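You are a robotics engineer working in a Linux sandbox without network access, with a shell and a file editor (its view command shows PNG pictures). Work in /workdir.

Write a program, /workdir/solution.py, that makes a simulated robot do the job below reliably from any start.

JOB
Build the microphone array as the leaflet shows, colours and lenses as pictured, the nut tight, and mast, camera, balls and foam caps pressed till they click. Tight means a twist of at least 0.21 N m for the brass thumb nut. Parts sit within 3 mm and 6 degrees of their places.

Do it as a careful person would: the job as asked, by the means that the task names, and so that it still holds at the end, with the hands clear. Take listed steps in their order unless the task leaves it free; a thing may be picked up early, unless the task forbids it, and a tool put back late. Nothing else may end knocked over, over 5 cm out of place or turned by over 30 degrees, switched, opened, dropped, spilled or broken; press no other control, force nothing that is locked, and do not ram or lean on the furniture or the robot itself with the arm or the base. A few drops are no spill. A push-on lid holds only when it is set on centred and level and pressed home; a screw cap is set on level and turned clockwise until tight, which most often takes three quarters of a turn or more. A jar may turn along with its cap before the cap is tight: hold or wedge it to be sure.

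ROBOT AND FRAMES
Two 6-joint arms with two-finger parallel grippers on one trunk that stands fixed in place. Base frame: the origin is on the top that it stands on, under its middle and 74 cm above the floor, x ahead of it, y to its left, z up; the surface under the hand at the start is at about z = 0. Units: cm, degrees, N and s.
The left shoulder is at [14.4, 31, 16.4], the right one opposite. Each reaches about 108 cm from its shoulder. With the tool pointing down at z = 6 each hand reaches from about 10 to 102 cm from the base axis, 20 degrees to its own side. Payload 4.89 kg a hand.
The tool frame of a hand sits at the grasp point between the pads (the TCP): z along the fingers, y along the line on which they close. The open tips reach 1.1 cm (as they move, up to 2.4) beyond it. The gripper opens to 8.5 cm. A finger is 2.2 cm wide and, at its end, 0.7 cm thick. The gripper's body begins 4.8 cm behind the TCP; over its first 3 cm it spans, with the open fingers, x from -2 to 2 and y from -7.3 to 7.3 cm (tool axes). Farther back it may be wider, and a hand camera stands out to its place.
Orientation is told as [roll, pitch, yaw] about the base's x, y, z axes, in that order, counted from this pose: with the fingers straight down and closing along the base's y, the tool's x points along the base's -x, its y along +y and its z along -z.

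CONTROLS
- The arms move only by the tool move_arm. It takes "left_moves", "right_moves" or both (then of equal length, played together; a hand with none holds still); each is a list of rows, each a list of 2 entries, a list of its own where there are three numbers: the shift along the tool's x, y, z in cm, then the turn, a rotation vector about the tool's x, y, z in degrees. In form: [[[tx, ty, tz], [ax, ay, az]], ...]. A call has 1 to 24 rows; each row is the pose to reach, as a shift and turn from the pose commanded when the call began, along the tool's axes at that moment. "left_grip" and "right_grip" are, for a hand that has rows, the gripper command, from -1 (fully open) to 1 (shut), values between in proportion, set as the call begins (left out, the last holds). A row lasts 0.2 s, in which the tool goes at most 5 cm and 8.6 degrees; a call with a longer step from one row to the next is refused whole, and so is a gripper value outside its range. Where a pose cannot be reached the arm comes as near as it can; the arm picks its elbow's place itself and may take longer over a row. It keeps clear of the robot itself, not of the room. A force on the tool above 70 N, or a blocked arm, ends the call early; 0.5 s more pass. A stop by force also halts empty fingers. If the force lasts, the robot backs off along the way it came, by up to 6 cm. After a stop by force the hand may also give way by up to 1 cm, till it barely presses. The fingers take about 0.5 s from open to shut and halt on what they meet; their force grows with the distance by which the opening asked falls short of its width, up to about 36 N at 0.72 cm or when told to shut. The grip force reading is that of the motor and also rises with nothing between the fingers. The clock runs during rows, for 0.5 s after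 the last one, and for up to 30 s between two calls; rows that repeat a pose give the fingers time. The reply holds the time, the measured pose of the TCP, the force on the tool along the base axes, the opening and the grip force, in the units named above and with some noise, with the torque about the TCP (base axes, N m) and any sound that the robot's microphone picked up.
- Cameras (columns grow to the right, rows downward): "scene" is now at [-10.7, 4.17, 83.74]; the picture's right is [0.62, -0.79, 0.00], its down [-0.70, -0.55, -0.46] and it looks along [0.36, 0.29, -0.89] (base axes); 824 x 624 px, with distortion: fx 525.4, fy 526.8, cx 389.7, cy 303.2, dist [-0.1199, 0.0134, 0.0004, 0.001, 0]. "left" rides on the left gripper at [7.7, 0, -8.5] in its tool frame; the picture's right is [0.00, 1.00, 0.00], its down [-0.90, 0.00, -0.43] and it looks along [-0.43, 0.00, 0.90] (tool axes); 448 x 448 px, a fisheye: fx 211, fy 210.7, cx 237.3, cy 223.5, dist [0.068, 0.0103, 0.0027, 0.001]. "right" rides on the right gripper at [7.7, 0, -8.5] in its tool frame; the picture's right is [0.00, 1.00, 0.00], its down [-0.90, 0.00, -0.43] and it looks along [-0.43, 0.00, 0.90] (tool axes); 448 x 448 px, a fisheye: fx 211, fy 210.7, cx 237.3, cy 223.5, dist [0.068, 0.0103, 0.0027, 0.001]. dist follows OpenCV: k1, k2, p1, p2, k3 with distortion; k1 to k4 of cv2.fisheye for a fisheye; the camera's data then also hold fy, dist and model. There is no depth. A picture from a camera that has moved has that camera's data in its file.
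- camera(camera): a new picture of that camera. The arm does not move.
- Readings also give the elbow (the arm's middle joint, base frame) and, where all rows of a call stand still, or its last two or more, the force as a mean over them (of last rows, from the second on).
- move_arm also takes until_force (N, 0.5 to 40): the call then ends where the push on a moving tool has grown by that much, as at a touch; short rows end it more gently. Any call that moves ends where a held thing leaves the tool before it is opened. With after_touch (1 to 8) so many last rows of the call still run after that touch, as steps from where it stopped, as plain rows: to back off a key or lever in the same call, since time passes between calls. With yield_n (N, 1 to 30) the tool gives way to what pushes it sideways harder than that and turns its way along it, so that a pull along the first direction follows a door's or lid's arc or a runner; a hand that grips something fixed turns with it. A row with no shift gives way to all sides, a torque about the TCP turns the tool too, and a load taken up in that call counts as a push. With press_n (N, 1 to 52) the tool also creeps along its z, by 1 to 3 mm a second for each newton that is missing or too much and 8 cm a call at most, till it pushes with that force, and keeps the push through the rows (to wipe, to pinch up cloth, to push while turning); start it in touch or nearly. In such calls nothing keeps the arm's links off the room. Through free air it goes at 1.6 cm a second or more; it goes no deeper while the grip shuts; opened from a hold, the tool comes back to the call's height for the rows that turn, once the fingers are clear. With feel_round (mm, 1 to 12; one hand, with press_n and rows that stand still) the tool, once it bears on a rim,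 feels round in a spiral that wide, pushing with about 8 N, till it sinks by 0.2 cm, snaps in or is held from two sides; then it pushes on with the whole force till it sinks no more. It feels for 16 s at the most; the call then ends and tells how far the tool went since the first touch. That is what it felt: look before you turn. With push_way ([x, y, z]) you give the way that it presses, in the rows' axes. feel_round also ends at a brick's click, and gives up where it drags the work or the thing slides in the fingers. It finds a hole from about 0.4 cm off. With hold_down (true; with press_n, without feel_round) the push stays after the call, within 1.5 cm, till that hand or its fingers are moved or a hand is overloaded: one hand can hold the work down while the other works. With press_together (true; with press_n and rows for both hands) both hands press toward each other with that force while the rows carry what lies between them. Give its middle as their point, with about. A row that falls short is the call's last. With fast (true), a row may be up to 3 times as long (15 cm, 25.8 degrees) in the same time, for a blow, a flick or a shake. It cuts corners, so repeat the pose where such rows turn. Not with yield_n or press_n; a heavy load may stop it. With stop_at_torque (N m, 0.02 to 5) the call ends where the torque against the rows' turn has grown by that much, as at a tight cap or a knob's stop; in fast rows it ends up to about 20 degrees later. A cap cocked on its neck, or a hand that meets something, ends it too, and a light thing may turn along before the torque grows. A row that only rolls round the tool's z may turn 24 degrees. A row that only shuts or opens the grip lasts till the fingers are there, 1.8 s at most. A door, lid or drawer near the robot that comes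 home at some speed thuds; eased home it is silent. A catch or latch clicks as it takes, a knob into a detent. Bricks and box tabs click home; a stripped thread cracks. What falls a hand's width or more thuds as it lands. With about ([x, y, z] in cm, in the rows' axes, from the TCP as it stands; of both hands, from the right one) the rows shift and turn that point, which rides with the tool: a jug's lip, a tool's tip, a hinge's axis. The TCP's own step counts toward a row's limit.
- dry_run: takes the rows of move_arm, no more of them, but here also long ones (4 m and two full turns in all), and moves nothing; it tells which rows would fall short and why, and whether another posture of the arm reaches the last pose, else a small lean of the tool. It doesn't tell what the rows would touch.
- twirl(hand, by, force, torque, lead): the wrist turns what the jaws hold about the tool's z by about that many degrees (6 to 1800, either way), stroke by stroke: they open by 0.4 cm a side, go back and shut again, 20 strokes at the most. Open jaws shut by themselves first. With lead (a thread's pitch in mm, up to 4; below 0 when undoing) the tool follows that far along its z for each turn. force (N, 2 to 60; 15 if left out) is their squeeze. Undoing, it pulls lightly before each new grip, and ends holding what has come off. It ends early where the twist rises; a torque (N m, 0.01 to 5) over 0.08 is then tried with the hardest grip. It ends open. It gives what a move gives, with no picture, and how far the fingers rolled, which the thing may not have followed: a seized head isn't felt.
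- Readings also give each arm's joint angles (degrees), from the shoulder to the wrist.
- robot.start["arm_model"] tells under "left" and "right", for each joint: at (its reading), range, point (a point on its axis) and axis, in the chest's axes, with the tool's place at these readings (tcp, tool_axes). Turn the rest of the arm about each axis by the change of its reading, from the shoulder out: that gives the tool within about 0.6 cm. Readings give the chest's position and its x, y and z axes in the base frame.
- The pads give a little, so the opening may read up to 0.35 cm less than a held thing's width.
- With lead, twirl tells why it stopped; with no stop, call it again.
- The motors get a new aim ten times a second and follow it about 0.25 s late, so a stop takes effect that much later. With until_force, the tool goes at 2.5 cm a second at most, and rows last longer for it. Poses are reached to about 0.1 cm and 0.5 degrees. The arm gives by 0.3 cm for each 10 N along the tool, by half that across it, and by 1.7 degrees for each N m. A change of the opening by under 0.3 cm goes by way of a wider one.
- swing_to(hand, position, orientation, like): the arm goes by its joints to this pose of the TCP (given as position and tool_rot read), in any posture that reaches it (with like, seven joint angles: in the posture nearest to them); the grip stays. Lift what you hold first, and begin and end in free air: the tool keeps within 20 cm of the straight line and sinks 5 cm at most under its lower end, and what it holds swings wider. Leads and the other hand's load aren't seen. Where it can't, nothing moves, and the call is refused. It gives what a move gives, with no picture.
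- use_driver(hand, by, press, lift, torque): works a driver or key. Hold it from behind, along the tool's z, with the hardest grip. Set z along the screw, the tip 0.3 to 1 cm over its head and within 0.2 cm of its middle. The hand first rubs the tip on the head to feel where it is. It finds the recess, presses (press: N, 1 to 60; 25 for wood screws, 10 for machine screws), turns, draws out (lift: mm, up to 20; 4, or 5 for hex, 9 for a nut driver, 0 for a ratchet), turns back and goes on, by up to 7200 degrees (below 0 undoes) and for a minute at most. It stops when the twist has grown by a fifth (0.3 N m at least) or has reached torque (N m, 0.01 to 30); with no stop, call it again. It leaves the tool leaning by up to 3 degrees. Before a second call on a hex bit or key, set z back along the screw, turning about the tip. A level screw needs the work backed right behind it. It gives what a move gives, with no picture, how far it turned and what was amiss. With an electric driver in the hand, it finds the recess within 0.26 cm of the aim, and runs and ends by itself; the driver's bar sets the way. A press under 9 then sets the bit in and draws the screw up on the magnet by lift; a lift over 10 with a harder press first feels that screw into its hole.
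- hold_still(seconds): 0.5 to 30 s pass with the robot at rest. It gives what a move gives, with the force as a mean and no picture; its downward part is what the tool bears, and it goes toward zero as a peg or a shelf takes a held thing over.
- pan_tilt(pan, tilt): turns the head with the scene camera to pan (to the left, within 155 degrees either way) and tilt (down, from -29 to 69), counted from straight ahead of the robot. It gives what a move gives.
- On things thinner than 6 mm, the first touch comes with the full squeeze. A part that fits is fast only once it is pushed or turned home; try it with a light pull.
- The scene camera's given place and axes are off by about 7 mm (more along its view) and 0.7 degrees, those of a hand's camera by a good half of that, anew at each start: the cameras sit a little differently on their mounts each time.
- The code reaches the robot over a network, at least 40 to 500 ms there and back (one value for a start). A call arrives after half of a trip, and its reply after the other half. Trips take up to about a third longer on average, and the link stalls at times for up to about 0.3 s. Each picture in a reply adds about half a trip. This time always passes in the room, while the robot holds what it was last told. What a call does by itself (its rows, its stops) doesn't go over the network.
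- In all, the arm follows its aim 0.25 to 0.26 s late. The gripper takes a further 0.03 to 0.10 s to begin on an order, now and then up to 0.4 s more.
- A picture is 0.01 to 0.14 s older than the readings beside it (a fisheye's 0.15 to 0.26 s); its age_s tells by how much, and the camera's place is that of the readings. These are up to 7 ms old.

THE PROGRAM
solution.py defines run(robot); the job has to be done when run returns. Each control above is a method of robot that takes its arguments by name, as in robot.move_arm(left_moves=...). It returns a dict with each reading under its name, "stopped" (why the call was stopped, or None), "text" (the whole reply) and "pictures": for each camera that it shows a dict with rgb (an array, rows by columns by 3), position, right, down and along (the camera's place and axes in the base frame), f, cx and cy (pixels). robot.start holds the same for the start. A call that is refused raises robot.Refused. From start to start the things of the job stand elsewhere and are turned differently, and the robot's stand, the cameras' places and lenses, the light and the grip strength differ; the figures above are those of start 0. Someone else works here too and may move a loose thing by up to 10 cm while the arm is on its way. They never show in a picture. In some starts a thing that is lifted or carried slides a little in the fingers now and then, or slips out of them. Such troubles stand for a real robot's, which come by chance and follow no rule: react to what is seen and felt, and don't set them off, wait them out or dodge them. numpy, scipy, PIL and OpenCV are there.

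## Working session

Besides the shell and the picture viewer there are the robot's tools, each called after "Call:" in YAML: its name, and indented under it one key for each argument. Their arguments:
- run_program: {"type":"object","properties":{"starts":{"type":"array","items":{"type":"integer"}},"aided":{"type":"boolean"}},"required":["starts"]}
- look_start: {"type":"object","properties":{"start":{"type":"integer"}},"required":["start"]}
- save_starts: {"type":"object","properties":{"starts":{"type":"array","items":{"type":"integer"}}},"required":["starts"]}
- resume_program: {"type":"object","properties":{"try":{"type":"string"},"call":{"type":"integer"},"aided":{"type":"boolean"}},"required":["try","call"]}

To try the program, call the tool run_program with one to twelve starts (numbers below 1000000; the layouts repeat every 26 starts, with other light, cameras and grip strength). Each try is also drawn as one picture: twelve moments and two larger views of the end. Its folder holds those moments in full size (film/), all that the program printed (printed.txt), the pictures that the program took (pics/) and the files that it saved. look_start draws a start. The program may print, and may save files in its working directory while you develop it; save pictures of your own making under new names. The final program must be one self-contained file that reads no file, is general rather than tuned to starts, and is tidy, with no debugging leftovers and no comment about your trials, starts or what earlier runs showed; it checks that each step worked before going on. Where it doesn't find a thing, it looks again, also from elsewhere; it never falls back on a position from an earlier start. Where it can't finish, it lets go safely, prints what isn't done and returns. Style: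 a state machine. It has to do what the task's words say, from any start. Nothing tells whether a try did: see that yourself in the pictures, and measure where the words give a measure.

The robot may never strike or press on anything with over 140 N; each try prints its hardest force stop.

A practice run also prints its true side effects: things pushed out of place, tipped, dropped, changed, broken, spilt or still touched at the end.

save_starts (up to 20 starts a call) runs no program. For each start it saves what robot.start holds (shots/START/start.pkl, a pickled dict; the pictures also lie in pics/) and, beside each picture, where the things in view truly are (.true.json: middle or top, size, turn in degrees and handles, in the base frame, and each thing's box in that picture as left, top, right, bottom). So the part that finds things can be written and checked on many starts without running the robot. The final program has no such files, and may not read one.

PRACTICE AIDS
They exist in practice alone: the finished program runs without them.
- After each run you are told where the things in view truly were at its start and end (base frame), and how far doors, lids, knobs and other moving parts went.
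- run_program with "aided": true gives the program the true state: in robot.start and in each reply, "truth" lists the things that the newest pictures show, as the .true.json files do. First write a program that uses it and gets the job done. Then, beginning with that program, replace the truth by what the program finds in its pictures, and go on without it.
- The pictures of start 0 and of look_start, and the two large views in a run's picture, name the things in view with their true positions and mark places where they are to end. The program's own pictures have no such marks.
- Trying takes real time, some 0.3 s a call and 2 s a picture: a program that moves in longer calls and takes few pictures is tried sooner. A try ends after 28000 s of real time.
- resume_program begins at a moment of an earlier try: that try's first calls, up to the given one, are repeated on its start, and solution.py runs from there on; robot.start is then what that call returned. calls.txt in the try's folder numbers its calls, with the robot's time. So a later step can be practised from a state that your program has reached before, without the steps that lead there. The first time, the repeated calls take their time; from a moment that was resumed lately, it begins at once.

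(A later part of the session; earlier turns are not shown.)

Call:
run_program:
  starts: [15,16,17,18,19,20,21,22,23,24,25]
  aided: true

```text
start 15: the program ran to its end; ended at 184 s after 89 calls; force stops 0; side effects: none; picture: runs/021_start15/film.png
truly, at the start (base frame, cm): array base middle [28.2, 42.0, 3.4], turned -87.0 degrees; white cross middle [25.6, 62.0, 0.4], turned -1.0 degrees; rubber mount middle [25.8, 29.0, 0.9], turned -68.0 degrees; red pencil microphone middle [35.5, 18.9, 3.7], turned -98.0 degrees; rubber mount middle [26.7, 21.9, 0.9], turned -98.0 degrees; yellow pencil microphone middle [36.8, 29.2, 3.7], turned -98.0 degrees; rubber mount middle [12.1, 12.3, 0.9], turned -79.0 degrees; green pencil microphone middle [34.8, 13.7, 3.7], turned -98.0 degrees; rubber mount middle [26.7, 13.0, 0.9], turned -92.0 degrees; blue pencil microphone middle [36.1, 24.0, 3.7], turned -98.0 degrees; square mast middle [13.4, 71.4, 5.3], turned -98.0 degrees; brass thumb nut middle [37.1, 65.3, 0.8], turned -89.0 degrees; stereo camera middle [37.2, 71.7, 1.7], turned -82.0 degrees; round foam cap middle [14.2, 32.8, 1.9], turned -74.0 degrees; round foam cap middle [18.5, 23.5, 1.9], turned -79.0 degrees; round foam cap middle [17.1, 14.6, 1.9], turned -90.0 degrees
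truly, at the end (base frame, cm): array base middle [28.2, 42.0, 3.4], turned -87.0 degrees; white cross middle [25.6, 62.0, 0.4], turned -1.0 degrees; rubber mount middle [25.8, 29.0, 0.9], turned -68.0 degrees; red pencil microphone middle [35.5, 18.9, 3.7], turned -98.0 degrees; rubber mount middle [26.7, 21.9, 0.9], turned -98.0 degrees; yellow pencil microphone middle [36.8, 29.2, 3.7], turned -98.0 degrees; rubber mount middle [12.1, 12.3, 0.9], turned -79.0 degrees; green pencil microphone middle [34.8, 13.7, 3.7], turned -98.0 degrees; rubber mount middle [26.7, 13.0, 0.9], turned -92.0 degrees; blue pencil microphone middle [36.1, 24.0, 3.7], turned -98.0 degrees; square mast middle [13.4, 71.4, 5.3], turned -98.0 degrees; brass thumb nut middle [37.1, 65.3, 0.8], turned -89.0 degrees; stereo camera middle [37.2, 71.7, 1.7], turned -82.0 degrees; round foam cap middle [14.2, 32.8, 1.9], turned -74.0 degrees; round foam cap middle [18.5, 23.5, 1.9], turned -79.0 degrees; round foam cap middle [17.1, 14.6, 1.9], turned -90.0 degrees
grip 26.9

start 16: the program ran to its end; ended at 157 s after 89 calls; force stops 0; side effects: none; picture: runs/021_start16/film.png
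truly, at the start (base frame, cm): array base middle [25.7, 42.0, 3.4], turned -96.0 degrees; white cross middle [26.7, 60.1, 0.4], turned 0.0 degrees; rubber mount middle [24.8, 28.0, 0.9], turned -91.0 degrees; red pencil microphone middle [32.5, 17.5, 3.7], turned -85.0 degrees; rubber mount middle [13.6, 21.1, 0.9], turned -51.0 degrees; yellow pencil microphone middle [31.7, 27.8, 3.7], turned -85.0 degrees; rubber mount middle [26.0, 22.9, 0.9], turned -88.0 degrees; green pencil microphone middle [33.0, 12.3, 3.7], turned -85.0 degrees; rubber mount middle [24.9, 6.4, 0.9], turned -71.0 degrees; blue pencil microphone middle [32.1, 22.7, 3.7], turned -85.0 degrees; square mast middle [11.8, 73.0, 5.3], turned -95.0 degrees; brass thumb nut middle [37.9, 73.8, 0.8], turned -98.0 degrees; stereo camera middle [29.3, 73.2, 1.7], turned -63.0 degrees; round foam cap middle [20.1, 26.1, 1.9], turned -96.0 degrees; round foam cap middle [8.4, 31.9, 1.9], turned -75.0 degrees; round foam cap middle [21.7, 13.6, 1.9], turned -117.0 degrees
truly, at the end (base frame, cm): array base middle [25.7, 42.0, 3.4], turned -96.0 degrees; white cross middle [26.7, 60.1, 0.4], turned 0.0 degrees; rubber mount middle [24.8, 28.0, 0.9], turned -91.0 degrees; red pencil microphone middle [32.5, 17.5, 3.7], turned -85.0 degrees; rubber mount middle [13.6, 21.1, 0.9], turned -51.0 degrees; yellow pencil microphone middle [31.7, 27.8, 3.7], turned -85.0 degrees; rubber mount middle [26.0, 22.9, 0.9], turned -88.0 degrees; green pencil microphone middle [33.0, 12.3, 3.7], turned -85.0 degrees; rubber mount middle [24.9, 6.4, 0.9], turned -71.0 degrees; blue pencil microphone middle [32.1, 22.7, 3.7], turned -85.0 degrees; square mast middle [11.8, 73.0, 5.3], turned -95.0 degrees; brass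 thumb nut middle [37.9, 73.8, 0.8], turned -98.0 degrees; stereo camera middle [29.3, 73.2, 1.7], turned -63.0 degrees; round foam cap middle [20.1, 26.1, 1.9], turned -96.0 degrees; round foam cap middle [8.4, 31.9, 1.9], turned -75.0 degrees; round foam cap middle [21.7, 13.6, 1.9], turned -117.0 degrees
grip 33.3

start 17: the program ran to its end; ended at 167 s after 89 calls; force stops 0; side effects: none; picture: runs/021_start17/film.png
truly, at the start (base frame, cm): array base middle [23.1, 42.0, 3.4], turned -85.0 degrees; white cross middle [26.0, 60.0, 0.4], turned 0.0 degrees; rubber mount middle [25.1, 30.5, 0.9], turned -104.0 degrees; red pencil microphone middle [35.4, 21.5, 3.7], turned -89.0 degrees; rubber mount middle [14.1, 23.7, 0.9], turned -76.0 degrees; yellow pencil microphone middle [35.3, 31.9, 3.7], turned -89.0 degrees; rubber mount middle [29.1, 17.8, 0.9], turned -85.0 degrees; green pencil microphone middle [35.5, 16.3, 3.7], turned -89.0 degrees; rubber mount middle [13.8, 15.1, 0.9], turned -126.0 degrees; blue pencil microphone middle [35.3, 26.7, 3.7], turned -89.0 degrees; square mast middle [15.2, 66.5, 5.3], turned -90.0 degrees; brass thumb nut middle [14.8, 72.6, 0.8], turned -61.0 degrees; stereo camera middle [34.6, 73.3, 1.7], turned -117.0 degrees; round foam cap middle [22.9, 24.8, 1.9], turned -90.0 degrees; round foam cap middle [11.0, 31.5, 1.9], turned -125.0 degrees; round foam cap middle [25.4, 12.1, 1.9], turned -85.0 degrees
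truly, at the end (base frame, cm): array base middle [23.1, 42.0, 3.4], turned -85.0 degrees; white cross middle [26.0, 60.0, 0.4], turned 0.0 degrees; rubber mount middle [25.1, 30.5, 0.9], turned -104.0 degrees; red pencil microphone middle [35.4, 21.5, 3.7], turned -89.0 degrees; rubber mount middle [14.1, 23.7, 0.9], turned -76.0 degrees; yellow pencil microphone middle [35.3, 31.9, 3.7], turned -89.0 degrees; rubber mount middle [29.1, 17.8, 0.9], turned -85.0 degrees; green pencil microphone middle [35.5, 16.3, 3.7], turned -89.0 degrees; rubber mount middle [13.8, 15.1, 0.9], turned -126.0 degrees; blue pencil microphone middle [35.3, 26.7, 3.7], turned -89.0 degrees; square mast middle [15.2, 66.5, 5.3], turned -90.0 degrees; brass thumb nut middle [14.8, 72.6, 0.8], turned -61.0 degrees; stereo camera middle [34.6, 73.3, 1.7], turned -117.0 degrees; round foam cap middle [22.9, 24.8, 1.9], turned -90.0 degrees; round foam cap middle [11.0, 31.5, 1.9], turned -125.0 degrees; round foam cap middle [25.4, 12.1, 1.9], turned -85.0 degrees
grip 25.6

start 18: the program ran to its end; ended at 168 s after 89 calls; force stops 0; side effects: none; picture: runs/021_start18/film.png
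truly, at the start (base frame, cm): array base middle [29.8, 40.6, 3.4], turned -79.0 degrees; white cross middle [22.5, 60.6, 0.4], turned 9.0 degrees; rubber mount middle [26.8, 28.5, 0.9], turned -81.0 degrees; red pencil microphone middle [33.0, 16.9, 3.7], turned -87.0 degrees; rubber mount middle [25.7, 19.1, 0.9], turned -82.0 degrees; yellow pencil microphone middle [32.5, 27.3, 3.7], turned -87.0 degrees; rubber mount middle [27.1, 13.8, 0.9], turned -100.0 degrees; green pencil microphone middle [33.3, 11.7, 3.7], turned -87.0 degrees; rubber mount middle [38.7, 19.3, 0.9], turned -84.0 degrees; blue pencil microphone middle [32.8, 22.1, 3.7], turned -87.0 degrees; square mast middle [5.5, 68.0, 5.3], turned -93.0 degrees; brass thumb nut middle [38.6, 71.8, 0.8], turned -125.0 degrees; stereo camera middle [30.3, 75.9, 1.7], turned -78.0 degrees; round foam cap middle [15.9, 36.0, 1.9], turned -119.0 degrees; round foam cap middle [18.0, 19.6, 1.9], turned -101.0 degrees; round foam cap middle [8.4, 14.4, 1.9], turned -121.0 degrees
truly, at the end (base frame, cm): array base middle [29.8, 40.6, 3.4], turned -79.0 degrees; white cross middle [22.5, 60.6, 0.4], turned 9.0 degrees; rubber mount middle [26.8, 28.5, 0.9], turned -81.0 degrees; red pencil microphone middle [33.0, 16.9, 3.7], turned -87.0 degrees; rubber mount middle [25.7, 19.1, 0.9], turned -82.0 degrees; yellow pencil microphone middle [32.5, 27.3, 3.7], turned -87.0 degrees; rubber mount middle [27.1, 13.8, 0.9], turned -100.0 degrees; green pencil microphone middle [33.3, 11.7, 3.7], turned -87.0 degrees; rubber mount middle [38.7, 19.3, 0.9], turned -84.0 degrees; blue pencil microphone middle [32.8, 22.1, 3.7], turned -87.0 degrees; square mast middle [5.5, 68.0, 5.3], turned -93.0 degrees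; brass thumb nut middle [38.6, 71.8, 0.8], turned -125.0 degrees; stereo camera middle [30.3, 75.9, 1.7], turned -78.0 degrees; round foam cap middle [15.9, 36.0, 1.9], turned -119.0 degrees; round foam cap middle [18.0, 19.6, 1.9], turned -101.0 degrees; round foam cap middle [8.4, 14.4, 1.9], turned -121.0 degrees
grip 31.9

start 19: the program ran to its end; ended at 162 s after 89 calls; force stops 0; side effects: none; picture: runs/021_start19/film.png
truly, at the start (base frame, cm): array base middle [24.4, 39.6, 3.4], turned -109.0 degrees; white cross middle [29.5, 60.6, 0.4], turned -6.0 degrees; rubber mount middle [32.4, 24.4, 0.9], turned -90.0 degrees; red pencil microphone middle [40.9, 28.2, 3.7], turned -92.0 degrees; rubber mount middle [24.8, 22.2, 0.9], turned -76.0 degrees; yellow pencil microphone middle [41.4, 38.6, 3.7], turned -92.0 degrees; rubber mount middle [35.2, 15.6, 0.9], turned -61.0 degrees; green pencil microphone middle [40.7, 23.0, 3.7], turned -92.0 degrees; rubber mount middle [37.6, 8.3, 0.9], turned -62.0 degrees; blue pencil microphone middle [41.2, 33.4, 3.7], turned -92.0 degrees; square mast middle [11.9, 68.0, 5.3], turned -96.0 degrees; brass thumb nut middle [17.0, 60.8, 0.8], turned -79.0 degrees; stereo camera middle [35.8, 76.0, 1.7], turned -81.0 degrees; round foam cap middle [17.5, 25.9, 1.9], turned -86.0 degrees; round foam cap middle [10.1, 22.0, 1.9], turned -127.0 degrees; round foam cap middle [13.4, 13.2, 1.9], turned -68.0 degrees
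truly, at the end (base frame, cm): array base middle [24.4, 39.6, 3.4], turned -109.0 degrees; white cross middle [29.5, 60.6, 0.4], turned -6.0 degrees; rubber mount middle [32.4, 24.4, 0.9], turned -90.0 degrees; red pencil microphone middle [40.9, 28.2, 3.7], turned -92.0 degrees; rubber mount middle [24.8, 22.2, 0.9], turned -76.0 degrees; yellow pencil microphone middle [41.4, 38.6, 3.7], turned -92.0 degrees; rubber mount middle [35.2, 15.6, 0.9], turned -61.0 degrees; green pencil microphone middle [40.7, 23.0, 3.7], turned -92.0 degrees; rubber mount middle [37.6, 8.3, 0.9], turned -62.0 degrees; blue pencil microphone middle [41.2, 33.4, 3.7], turned -92.0 degrees; square mast middle [11.9, 68.0, 5.3], turned -96.0 degrees; brass thumb nut middle [17.0, 60.8, 0.8], turned -79.0 degrees; stereo camera middle [35.8, 76.0, 1.7], turned -81.0 degrees; round foam cap middle [17.5, 25.9, 1.9], turned -86.0 degrees; round foam cap middle [13.4, 13.2, 1.9], turned -68.0 degrees; round foam cap middle [24.6, 12.8, 1.9], turned -122.0 degrees
grip 19.2

start 20: the program ran to its end; ended at 169 s after 89 calls; force stops 0; side effects: none; picture: runs/021_start20/film.png
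truly, at the start (base frame, cm): array base middle [26.1, 41.4, 3.4], turned -80.0 degrees; white cross middle [22.7, 61.5, 0.4], turned 1.0 degrees; rubber mount middle [26.2, 26.4, 0.9], turned -89.0 degrees; red pencil microphone middle [33.0, 15.8, 3.7], turned -95.0 degrees; rubber mount middle [24.7, 20.7, 0.9], turned -98.0 degrees; yellow pencil microphone middle [33.8, 26.1, 3.7], turned -95.0 degrees; rubber mount middle [13.8, 16.6, 0.9], turned -58.0 degrees; green pencil microphone middle [32.5, 10.6, 3.7], turned -95.0 degrees; rubber mount middle [25.7, 9.5, 0.9], turned -67.0 degrees; blue pencil microphone middle [33.4, 20.9, 3.7], turned -95.0 degrees; square mast middle [20.9, 78.7, 5.3], turned -81.0 degrees; brass thumb nut middle [27.2, 73.6, 0.8], turned -74.0 degrees; stereo camera middle [34.9, 68.7, 1.7], turned -81.0 degrees; round foam cap middle [19.3, 26.6, 1.9], turned -79.0 degrees; round foam cap middle [13.4, 22.8, 1.9], turned -111.0 degrees; round foam cap middle [5.1, 26.0, 1.9], turned -76.0 degrees
truly, at the end (base frame, cm): array base middle [26.1, 41.4, 3.4], turned -80.0 degrees; white cross middle [22.7, 61.5, 0.4], turned 1.0 degrees; rubber mount middle [26.2, 26.4, 0.9], turned -89.0 degrees; red pencil microphone middle [33.0, 15.8, 3.7], turned -95.0 degrees; rubber mount middle [24.7, 20.7, 0.9], turned -98.0 degrees; yellow pencil microphone middle [33.8, 26.1, 3.7], turned -95.0 degrees; rubber mount middle [13.8, 16.6, 0.9], turned -58.0 degrees; green pencil microphone middle [32.5, 10.6, 3.7], turned -95.0 degrees; rubber mount middle [25.7, 9.5, 0.9], turned -67.0 degrees; blue pencil microphone middle [33.4, 20.9, 3.7], turned -95.0 degrees; square mast middle [20.9, 78.7, 5.3], turned -81.0 degrees; brass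 thumb nut middle [27.2, 73.6, 0.8], turned -74.0 degrees; stereo camera middle [34.9, 68.7, 1.7], turned -81.0 degrees; round foam cap middle [19.3, 26.6, 1.9], turned -79.0 degrees; round foam cap middle [13.4, 22.8, 1.9], turned -111.0 degrees; round foam cap middle [5.1, 26.0, 1.9], turned -76.0 degrees
grip 16.9

start 21: the program ran to its end; ended at 194 s after 89 calls; force stops 0; side effects: none; picture: runs/021_start21/film.png
truly, at the start (base frame, cm): array base middle [27.5, 41.1, 3.4], turned -93.0 degrees; white cross middle [28.9, 61.6, 0.4], turned -4.0 degrees; rubber mount middle [25.3, 28.9, 0.9], turned -73.0 degrees; red pencil microphone middle [36.6, 18.3, 3.7], turned -76.0 degrees; rubber mount middle [27.4, 20.4, 0.9], turned -74.0 degrees; yellow pencil microphone middle [34.0, 28.4, 3.7], turned -76.0 degrees; rubber mount middle [26.6, 13.4, 0.9], turned -110.0 degrees; green pencil microphone middle [37.9, 13.3, 3.7], turned -76.0 degrees; rubber mount middle [14.3, 15.5, 0.9], turned -99.0 degrees; blue pencil microphone middle [35.3, 23.3, 3.7], turned -76.0 degrees; square mast middle [5.3, 67.8, 5.3], turned -91.0 degrees; brass thumb nut middle [16.4, 71.4, 0.8], turned -97.0 degrees; stereo camera middle [37.7, 77.2, 1.7], turned -81.0 degrees; round foam cap middle [10.9, 27.6, 1.9], turned -91.0 degrees; round foam cap middle [18.3, 23.3, 1.9], turned -119.0 degrees; round foam cap middle [19.8, 12.5, 1.9], turned -89.0 degrees
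truly, at the end (base frame, cm): array base middle [27.5, 41.1, 3.4], turned -93.0 degrees; white cross middle [28.9, 61.6, 0.4], turned -4.0 degrees; rubber mount middle [25.3, 28.9, 0.9], turned -73.0 degrees; red pencil microphone middle [36.6, 18.3, 3.7], turned -76.0 degrees; rubber mount middle [27.4, 20.4, 0.9], turned -74.0 degrees; yellow pencil microphone middle [34.0, 28.4, 3.7], turned -76.0 degrees; rubber mount middle [26.6, 13.4, 0.9], turned -110.0 degrees; green pencil microphone middle [37.9, 13.3, 3.7], turned -76.0 degrees; rubber mount middle [14.3, 15.5, 0.9], turned -99.0 degrees; blue pencil microphone middle [35.3, 23.3, 3.7], turned -76.0 degrees; square mast middle [5.3, 67.8, 5.3], turned -91.0 degrees; brass thumb nut middle [16.4, 71.4, 0.8], turned -97.0 degrees; stereo camera middle [37.7, 77.2, 1.7], turned -81.0 degrees; round foam cap middle [10.9, 27.6, 1.9], turned -91.0 degrees; round foam cap middle [18.3, 23.3, 1.9], turned -119.0 degrees; round foam cap middle [19.8, 12.5, 1.9], turned -89.0 degrees
grip 23.4

start 22: the program ran to its end; ended at 158 s after 89 calls; force stops 0; side effects: none; picture: runs/021_start22/film.png
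truly, at the start (base frame, cm): array base middle [27.5, 38.7, 3.4], turned -92.0 degrees; white cross middle [26.4, 59.4, 0.4], turned -11.0 degrees; rubber mount middle [26.0, 25.9, 0.9], turned -85.0 degrees; red pencil microphone middle [33.2, 15.0, 3.7], turned -87.0 degrees; rubber mount middle [13.4, 21.6, 0.9], turned -127.0 degrees; yellow pencil microphone middle [32.6, 25.4, 3.7], turned -87.0 degrees; rubber mount middle [25.1, 18.2, 0.9], turned -57.0 degrees; green pencil microphone middle [33.5, 9.8, 3.7], turned -87.0 degrees; rubber mount middle [12.5, 5.3, 0.9], turned -96.0 degrees; blue pencil microphone middle [32.9, 20.2, 3.7], turned -87.0 degrees; square mast middle [18.5, 72.0, 5.3], turned -102.0 degrees; brass thumb nut middle [25.0, 76.9, 0.8], turned -82.0 degrees; stereo camera middle [32.6, 74.3, 1.7], turned -93.0 degrees; round foam cap middle [16.1, 31.0, 1.9], turned -71.0 degrees; round foam cap middle [8.7, 29.0, 1.9], turned -65.0 degrees; round foam cap middle [20.6, 25.2, 1.9], turned -96.0 degrees
truly, at the end (base frame, cm): array base middle [27.5, 38.7, 3.4], turned -92.0 degrees; white cross middle [26.4, 59.4, 0.4], turned -11.0 degrees; rubber mount middle [26.0, 25.9, 0.9], turned -85.0 degrees; red pencil microphone middle [33.2, 15.0, 3.7], turned -87.0 degrees; rubber mount middle [13.4, 21.6, 0.9], turned -127.0 degrees; yellow pencil microphone middle [32.6, 25.4, 3.7], turned -87.0 degrees; rubber mount middle [25.1, 18.2, 0.9], turned -57.0 degrees; green pencil microphone middle [33.5, 9.8, 3.7], turned -87.0 degrees; rubber mount middle [12.5, 5.3, 0.9], turned -96.0 degrees; blue pencil microphone middle [32.9, 20.2, 3.7], turned -87.0 degrees; square mast middle [18.5, 72.0, 5.3], turned -102.0 degrees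; brass thumb nut middle [25.0, 76.9, 0.8], turned -82.0 degrees; stereo camera middle [32.6, 74.3, 1.7], turned -93.0 degrees; round foam cap middle [16.1, 31.0, 1.9], turned -71.0 degrees; round foam cap middle [8.7, 29.0, 1.9], turned -65.0 degrees; round foam cap middle [20.6, 25.2, 1.9], turned -96.0 degrees
grip 32.5

start 23: the program ran to its end; ended at 155 s after 89 calls; force stops 0; side effects: none; picture: runs/021_start23/film.png
truly, at the start (base frame, cm): array base middle [23.4, 38.6, 3.4], turned -79.0 degrees; white cross middle [21.0, 58.9, 0.4], turned -8.0 degrees; rubber mount middle [26.9, 26.2, 0.9], turned -85.0 degrees; red pencil microphone middle [37.1, 13.8, 3.7], turned -69.0 degrees; rubber mount middle [37.5, 29.7, 0.9], turned -91.0 degrees; yellow pencil microphone middle [33.3, 23.5, 3.7], turned -69.0 degrees; rubber mount middle [25.3, 15.3, 0.9], turned -107.0 degrees; green pencil microphone middle [39.0, 8.9, 3.7], turned -69.0 degrees; rubber mount middle [13.4, 18.3, 0.9], turned -88.0 degrees; blue pencil microphone middle [35.2, 18.6, 3.7], turned -69.0 degrees; square mast middle [6.4, 62.0, 5.3], turned -109.0 degrees; brass thumb nut middle [39.2, 68.1, 0.8], turned -81.0 degrees; stereo camera middle [27.5, 76.2, 1.7], turned -59.0 degrees; round foam cap middle [11.1, 31.6, 1.9], turned -94.0 degrees; round foam cap middle [17.6, 24.6, 1.9], turned -60.0 degrees; round foam cap middle [7.5, 19.4, 1.9], turned -95.0 degrees
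truly, at the end (base frame, cm): array base middle [23.4, 38.6, 3.4], turned -79.0 degrees; white cross middle [21.0, 58.9, 0.4], turned -8.0 degrees; rubber mount middle [26.9, 26.2, 0.9], turned -85.0 degrees; red pencil microphone middle [37.1, 13.8, 3.7], turned -69.0 degrees; rubber mount middle [37.5, 29.7, 0.9], turned -91.0 degrees; yellow pencil microphone middle [33.3, 23.5, 3.7], turned -69.0 degrees; rubber mount middle [25.3, 15.3, 0.9], turned -107.0 degrees; green pencil microphone middle [39.0, 8.9, 3.7], turned -69.0 degrees; rubber mount middle [13.4, 18.3, 0.9], turned -88.0 degrees; blue pencil microphone middle [35.2, 18.6, 3.7], turned -69.0 degrees; square mast middle [6.4, 62.0, 5.3], turned -109.0 degrees; brass thumb nut middle [39.2, 68.1, 0.8], turned -81.0 degrees; stereo camera middle [27.5, 76.2, 1.7], turned -59.0 degrees; round foam cap middle [11.1, 31.6, 1.9], turned -94.0 degrees; round foam cap middle [17.6, 24.6, 1.9], turned -60.0 degrees; round foam cap middle [7.5, 19.4, 1.9], turned -95.0 degrees
grip 16.6

start 24: the program ran to its end; ended at 174 s after 89 calls; force stops 0; side effects: none; picture: runs/021_start24/film.png
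truly, at the start (base frame, cm): array base middle [25.0, 40.7, 3.4], turned -102.0 degrees; white cross middle [25.3, 61.5, 0.4], turned 0.0 degrees; rubber mount middle [26.0, 26.1, 0.9], turned -88.0 degrees; red pencil microphone middle [34.8, 15.3, 3.7], turned -78.0 degrees; rubber mount middle [25.2, 20.7, 0.9], turned -106.0 degrees; yellow pencil microphone middle [32.7, 25.5, 3.7], turned -78.0 degrees; rubber mount middle [24.8, 14.3, 0.9], turned -91.0 degrees; green pencil microphone middle [35.8, 10.2, 3.7], turned -78.0 degrees; rubber mount middle [26.6, 8.5, 0.9], turned -78.0 degrees; blue pencil microphone middle [33.8, 20.4, 3.7], turned -78.0 degrees; square mast middle [12.0, 61.8, 5.3], turned -91.0 degrees; brass thumb nut middle [16.3, 76.5, 0.8], turned -63.0 degrees; stereo camera middle [30.3, 78.3, 1.7], turned -110.0 degrees; round foam cap middle [18.0, 25.6, 1.9], turned -107.0 degrees; round foam cap middle [18.8, 19.5, 1.9], turned -92.0 degrees; round foam cap middle [12.3, 15.2, 1.9], turned -53.0 degrees
truly, at the end (base frame, cm): array base middle [25.0, 40.7, 3.4], turned -102.0 degrees; white cross middle [25.3, 61.5, 0.4], turned 0.0 degrees; rubber mount middle [26.0, 26.1, 0.9], turned -88.0 degrees; red pencil microphone middle [34.8, 15.3, 3.7], turned -78.0 degrees; rubber mount middle [25.2, 20.7, 0.9], turned -106.0 degrees; yellow pencil microphone middle [32.7, 25.5, 3.7], turned -78.0 degrees; rubber mount middle [24.8, 14.3, 0.9], turned -91.0 degrees; green pencil microphone middle [35.8, 10.2, 3.7], turned -78.0 degrees; rubber mount middle [26.6, 8.5, 0.9], turned -78.0 degrees; blue pencil microphone middle [33.8, 20.4, 3.7], turned -78.0 degrees; square mast middle [12.0, 61.8, 5.3], turned -91.0 degrees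; brass thumb nut middle [16.3, 76.5, 0.8], turned -63.0 degrees; stereo camera middle [30.3, 78.3, 1.7], turned -110.0 degrees; round foam cap middle [18.0, 25.6, 1.9], turned -107.0 degrees; round foam cap middle [18.8, 19.5, 1.9], turned -92.0 degrees; round foam cap middle [12.3, 15.2, 1.9], turned -53.0 degrees
grip 32.3

start 25: the program ran to its end; ended at 188 s after 89 calls; force stops 0; side effects: none; picture: runs/021_start25/film.png
truly, at the start (base frame, cm): array base middle [23.6, 45.4, 3.4], turned -88.0 degrees; white cross middle [20.0, 65.1, 0.4], turned 8.0 degrees; rubber mount middle [35.4, 33.9, 0.9], turned -80.0 degrees; red pencil microphone middle [31.8, 17.5, 3.7], turned -95.0 degrees; rubber mount middle [24.6, 25.7, 0.9], turned -71.0 degrees; yellow pencil microphone middle [32.7, 27.9, 3.7], turned -95.0 degrees; rubber mount middle [13.5, 28.0, 0.9], turned -53.0 degrees; green pencil microphone middle [31.3, 12.4, 3.7], turned -95.0 degrees; rubber mount middle [25.4, 17.5, 0.9], turned -73.0 degrees; blue pencil microphone middle [32.2, 22.7, 3.7], turned -95.0 degrees; square mast middle [16.3, 78.3, 5.3], turned -53.0 degrees; brass thumb nut middle [24.0, 82.2, 0.8], turned -99.0 degrees; stereo camera middle [38.2, 80.3, 1.7], turned -120.0 degrees; round foam cap middle [20.2, 34.2, 1.9], turned -96.0 degrees; round foam cap middle [14.6, 34.4, 1.9], turned -76.0 degrees; round foam cap middle [12.0, 22.3, 1.9], turned -52.0 degrees
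truly, at the end (base frame, cm): array base middle [23.6, 45.4, 3.4], turned -88.0 degrees; white cross middle [20.0, 65.1, 0.4], turned 8.0 degrees; rubber mount middle [35.4, 33.9, 0.9], turned -80.0 degrees; red pencil microphone middle [31.8, 17.5, 3.7], turned -95.0 degrees; rubber mount middle [24.6, 25.7, 0.9], turned -71.0 degrees; yellow pencil microphone middle [32.7, 27.9, 3.7], turned -95.0 degrees; rubber mount middle [13.5, 28.0, 0.9], turned -53.0 degrees; green pencil microphone middle [31.3, 12.4, 3.7], turned -95.0 degrees; rubber mount middle [25.4, 17.5, 0.9], turned -73.0 degrees; blue pencil microphone middle [32.2, 22.7, 3.7], turned -95.0 degrees; square mast middle [16.3, 78.3, 5.3], turned -53.0 degrees; brass thumb nut middle [24.0, 82.2, 0.8], turned -99.0 degrees; stereo camera middle [38.2, 80.3, 1.7], turned -120.0 degrees; round foam cap middle [20.2, 34.2, 1.9], turned -96.0 degrees; round foam cap middle [14.6, 34.4, 1.9], turned -76.0 degrees; round foam cap middle [12.0, 22.3, 1.9], turned -52.0 degrees
grip 28.0
```

```bash
cd /workdir && ls -la . src dev && wc -l src/* dev/* && cat mk.sh
```

```text
.:
total 9468
drwxr-xr-x  9 agent agent    4096 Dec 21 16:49 .
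drwxr-xr-x 22 root  root     4096 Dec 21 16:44 ..
drwxr-xr-x  2 agent agent    4096 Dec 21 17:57 __pycache__
drwxr-xr-x  2 agent agent    4096 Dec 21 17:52 dev
-rw-r--r--  1 agent agent 2601285 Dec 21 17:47 m.png
-rw-r--r--  1 agent agent 1019733 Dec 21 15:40 m1.png
-rw-r--r--  1 agent agent 1952475 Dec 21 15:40 m2.png
-rw-r--r--  1 agent agent 1672226 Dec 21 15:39 m3.png
-rw-r--r--  1 agent agent 2356774 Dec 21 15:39 m4.png
-rwxr-xr-x  1 agent agent     103 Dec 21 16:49 mk.sh
drwxr-xr-x  2 agent agent    4096 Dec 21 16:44 pics
drwxr-xr-x 45 agent agent    4096 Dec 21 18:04 runs
drwxr-xr-x 28 agent agent    4096 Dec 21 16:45 shots
-rw-r--r--  1 agent agent   33991 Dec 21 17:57 solution.py
drwxr-xr-x  2 agent agent    4096 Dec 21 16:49 src
drwxr-xr-x  3 agent agent    4096 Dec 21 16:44 start0
-rw-r--r--  1 agent agent     852 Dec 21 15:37 summ.py

dev:
total 19728
drwxr-xr-x 2 agent agent    4096 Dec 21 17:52 .
drwxr-xr-x 9 agent agent    4096 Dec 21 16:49 ..
-rw-r--r-- 1 agent agent    1929 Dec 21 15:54 arm.py
-rw-r--r-- 1 agent agent    3810 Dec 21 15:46 cal0.py
-rw-r--r-- 1 agent agent     587 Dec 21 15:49 cal1.py
-rw-r--r-- 1 agent agent    1235 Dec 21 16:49 dbg.py
-rw-r--r-- 1 agent agent     602 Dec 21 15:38 e1.py
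-rw-r--r-- 1 agent agent    1897 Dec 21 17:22 e10.py
-rw-r--r-- 1 agent agent    1359 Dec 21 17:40 e11.py
-rw-r--r-- 1 agent agent     795 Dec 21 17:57 e12.py
-rw-r--r-- 1 agent agent     910 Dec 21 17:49 e13.py
-rw-r--r-- 1 agent agent     888 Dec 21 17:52 e14.py
-rw-r--r-- 1 agent agent    2016 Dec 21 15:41 e2.py
-rw-r--r-- 1 agent agent    1131 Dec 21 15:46 e3.py
-rw-r--r-- 1 agent agent    1661 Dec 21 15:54 e4.py
-rw-r--r-- 1 agent agent    1802 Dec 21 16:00 e5.py
-rw-r--r-- 1 agent agent    1288 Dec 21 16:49 e6.py
-rw-r--r-- 1 agent agent    1813 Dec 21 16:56 e7.py
-rw-r--r-- 1 agent agent     929 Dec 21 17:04 e8.py
-rw-r--r-- 1 agent agent     806 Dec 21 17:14 e9.py
-rw-r--r-- 1 agent agent     342 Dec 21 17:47 hop.py
-rw-r--r-- 1 agent agent    1794 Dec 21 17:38 layouts.py
-rw-r--r-- 1 agent agent 1837874 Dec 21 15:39 leaf0.png
-rw-r--r-- 1 agent agent 1993509 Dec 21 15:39 leaf1.png
-rw-r--r-- 1 agent agent 1267387 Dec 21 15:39 leaf10.png
-rw-r--r-- 1 agent agent 2001531 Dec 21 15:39 leaf2.png
-rw-r--r-- 1 agent agent 2208715 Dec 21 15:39 leaf3.png
-rw-r--r-- 1 agent agent 1857946 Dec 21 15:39 leaf4.png
-rw-r--r-- 1 agent agent 1723228 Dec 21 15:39 leaf5.png
-rw-r--r-- 1 agent agent 2109472 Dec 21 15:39 leaf6.png
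-rw-r--r-- 1 agent agent 1953863 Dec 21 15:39 leaf7.png
-rw-r--r-- 1 agent agent 1479200 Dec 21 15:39 leaf8.png
-rw-r--r-- 1 agent agent 1612379 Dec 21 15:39 leaf9.png
-rw-r--r-- 1 agent agent    1764 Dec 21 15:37 lib.py
-rw-r--r-- 1 agent agent     224 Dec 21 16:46 m0.npy
-rw-r--r-- 1 agent agent     513 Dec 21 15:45 show.py
-rw-r--r-- 1 agent agent    1422 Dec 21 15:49 t1.py
-rw-r--r-- 1 agent agent     535 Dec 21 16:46 t2.py
-rw-r--r-- 1 agent agent    3059 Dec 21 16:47 t3.py
-rw-r--r-- 1 agent agent    2169 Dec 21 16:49 trial.py
-rw-r--r-- 1 agent agent    1999 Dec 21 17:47 use.py
-rw-r--r-- 1 agent agent     176 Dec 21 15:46 x0_left.npy
-rw-r--r-- 1 agent agent     176 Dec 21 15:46 x0_right.npy

src:
total 48
drwxr-xr-x 2 agent agent  4096 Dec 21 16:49 .
drwxr-xr-x 9 agent agent  4096 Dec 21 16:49 ..
-rw-r--r-- 1 agent agent   254 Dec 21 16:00 00_head.py
-rw-r--r-- 1 agent agent 19399 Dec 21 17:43 10_vision.py
-rw-r--r-- 1 agent agent  4075 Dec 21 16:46 20_calib.py
-rw-r--r-- 1 agent agent  1635 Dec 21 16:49 30_shapes.py
-rw-r--r-- 1 agent agent  6256 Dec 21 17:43 40_arm.py
      11 src/00_head.py
     428 src/10_vision.py
      74 src/20_calib.py
      35 src/30_shapes.py
     143 src/40_arm.py
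      36 dev/arm.py
      68 dev/cal0.py
       9 dev/cal1.py
      20 dev/dbg.py
      16 dev/e1.py
      26 dev/e10.py
      22 dev/e11.py
      13 dev/e12.py
      10 dev/e13.py
      14 dev/e14.py
      40 dev/e2.py
      19 dev/e3.py
      27 dev/e4.py
      44 dev/e5.py
      20 dev/e6.py
      27 dev/e7.py
      12 dev/e8.py
      11 dev/e9.py
       6 dev/hop.py
      23 dev/layouts.py
    8647 dev/leaf0.png
    7588 dev/leaf1.png
    6670 dev/leaf10.png
    7866 dev/leaf2.png
    8990 dev/leaf3.png
    6982 dev/leaf4.png
    7707 dev/leaf5.png
    9929 dev/leaf6.png
    8703 dev/leaf7.png
    6632 dev/leaf8.png
    7898 dev/leaf9.png
      35 dev/lib.py
       1 dev/m0.npy
      10 dev/show.py
      24 dev/t1.py
      12 dev/t2.py
      41 dev/t3.py
      33 dev/trial.py
      39 dev/use.py
       2 dev/x0_left.npy
       1 dev/x0_right.npy
   88964 total
#!/bin/bash
cd /workdir; cat src/*.py dev/dbg.py "$@" > solution.py; python3 -m py_compile solution.py
```

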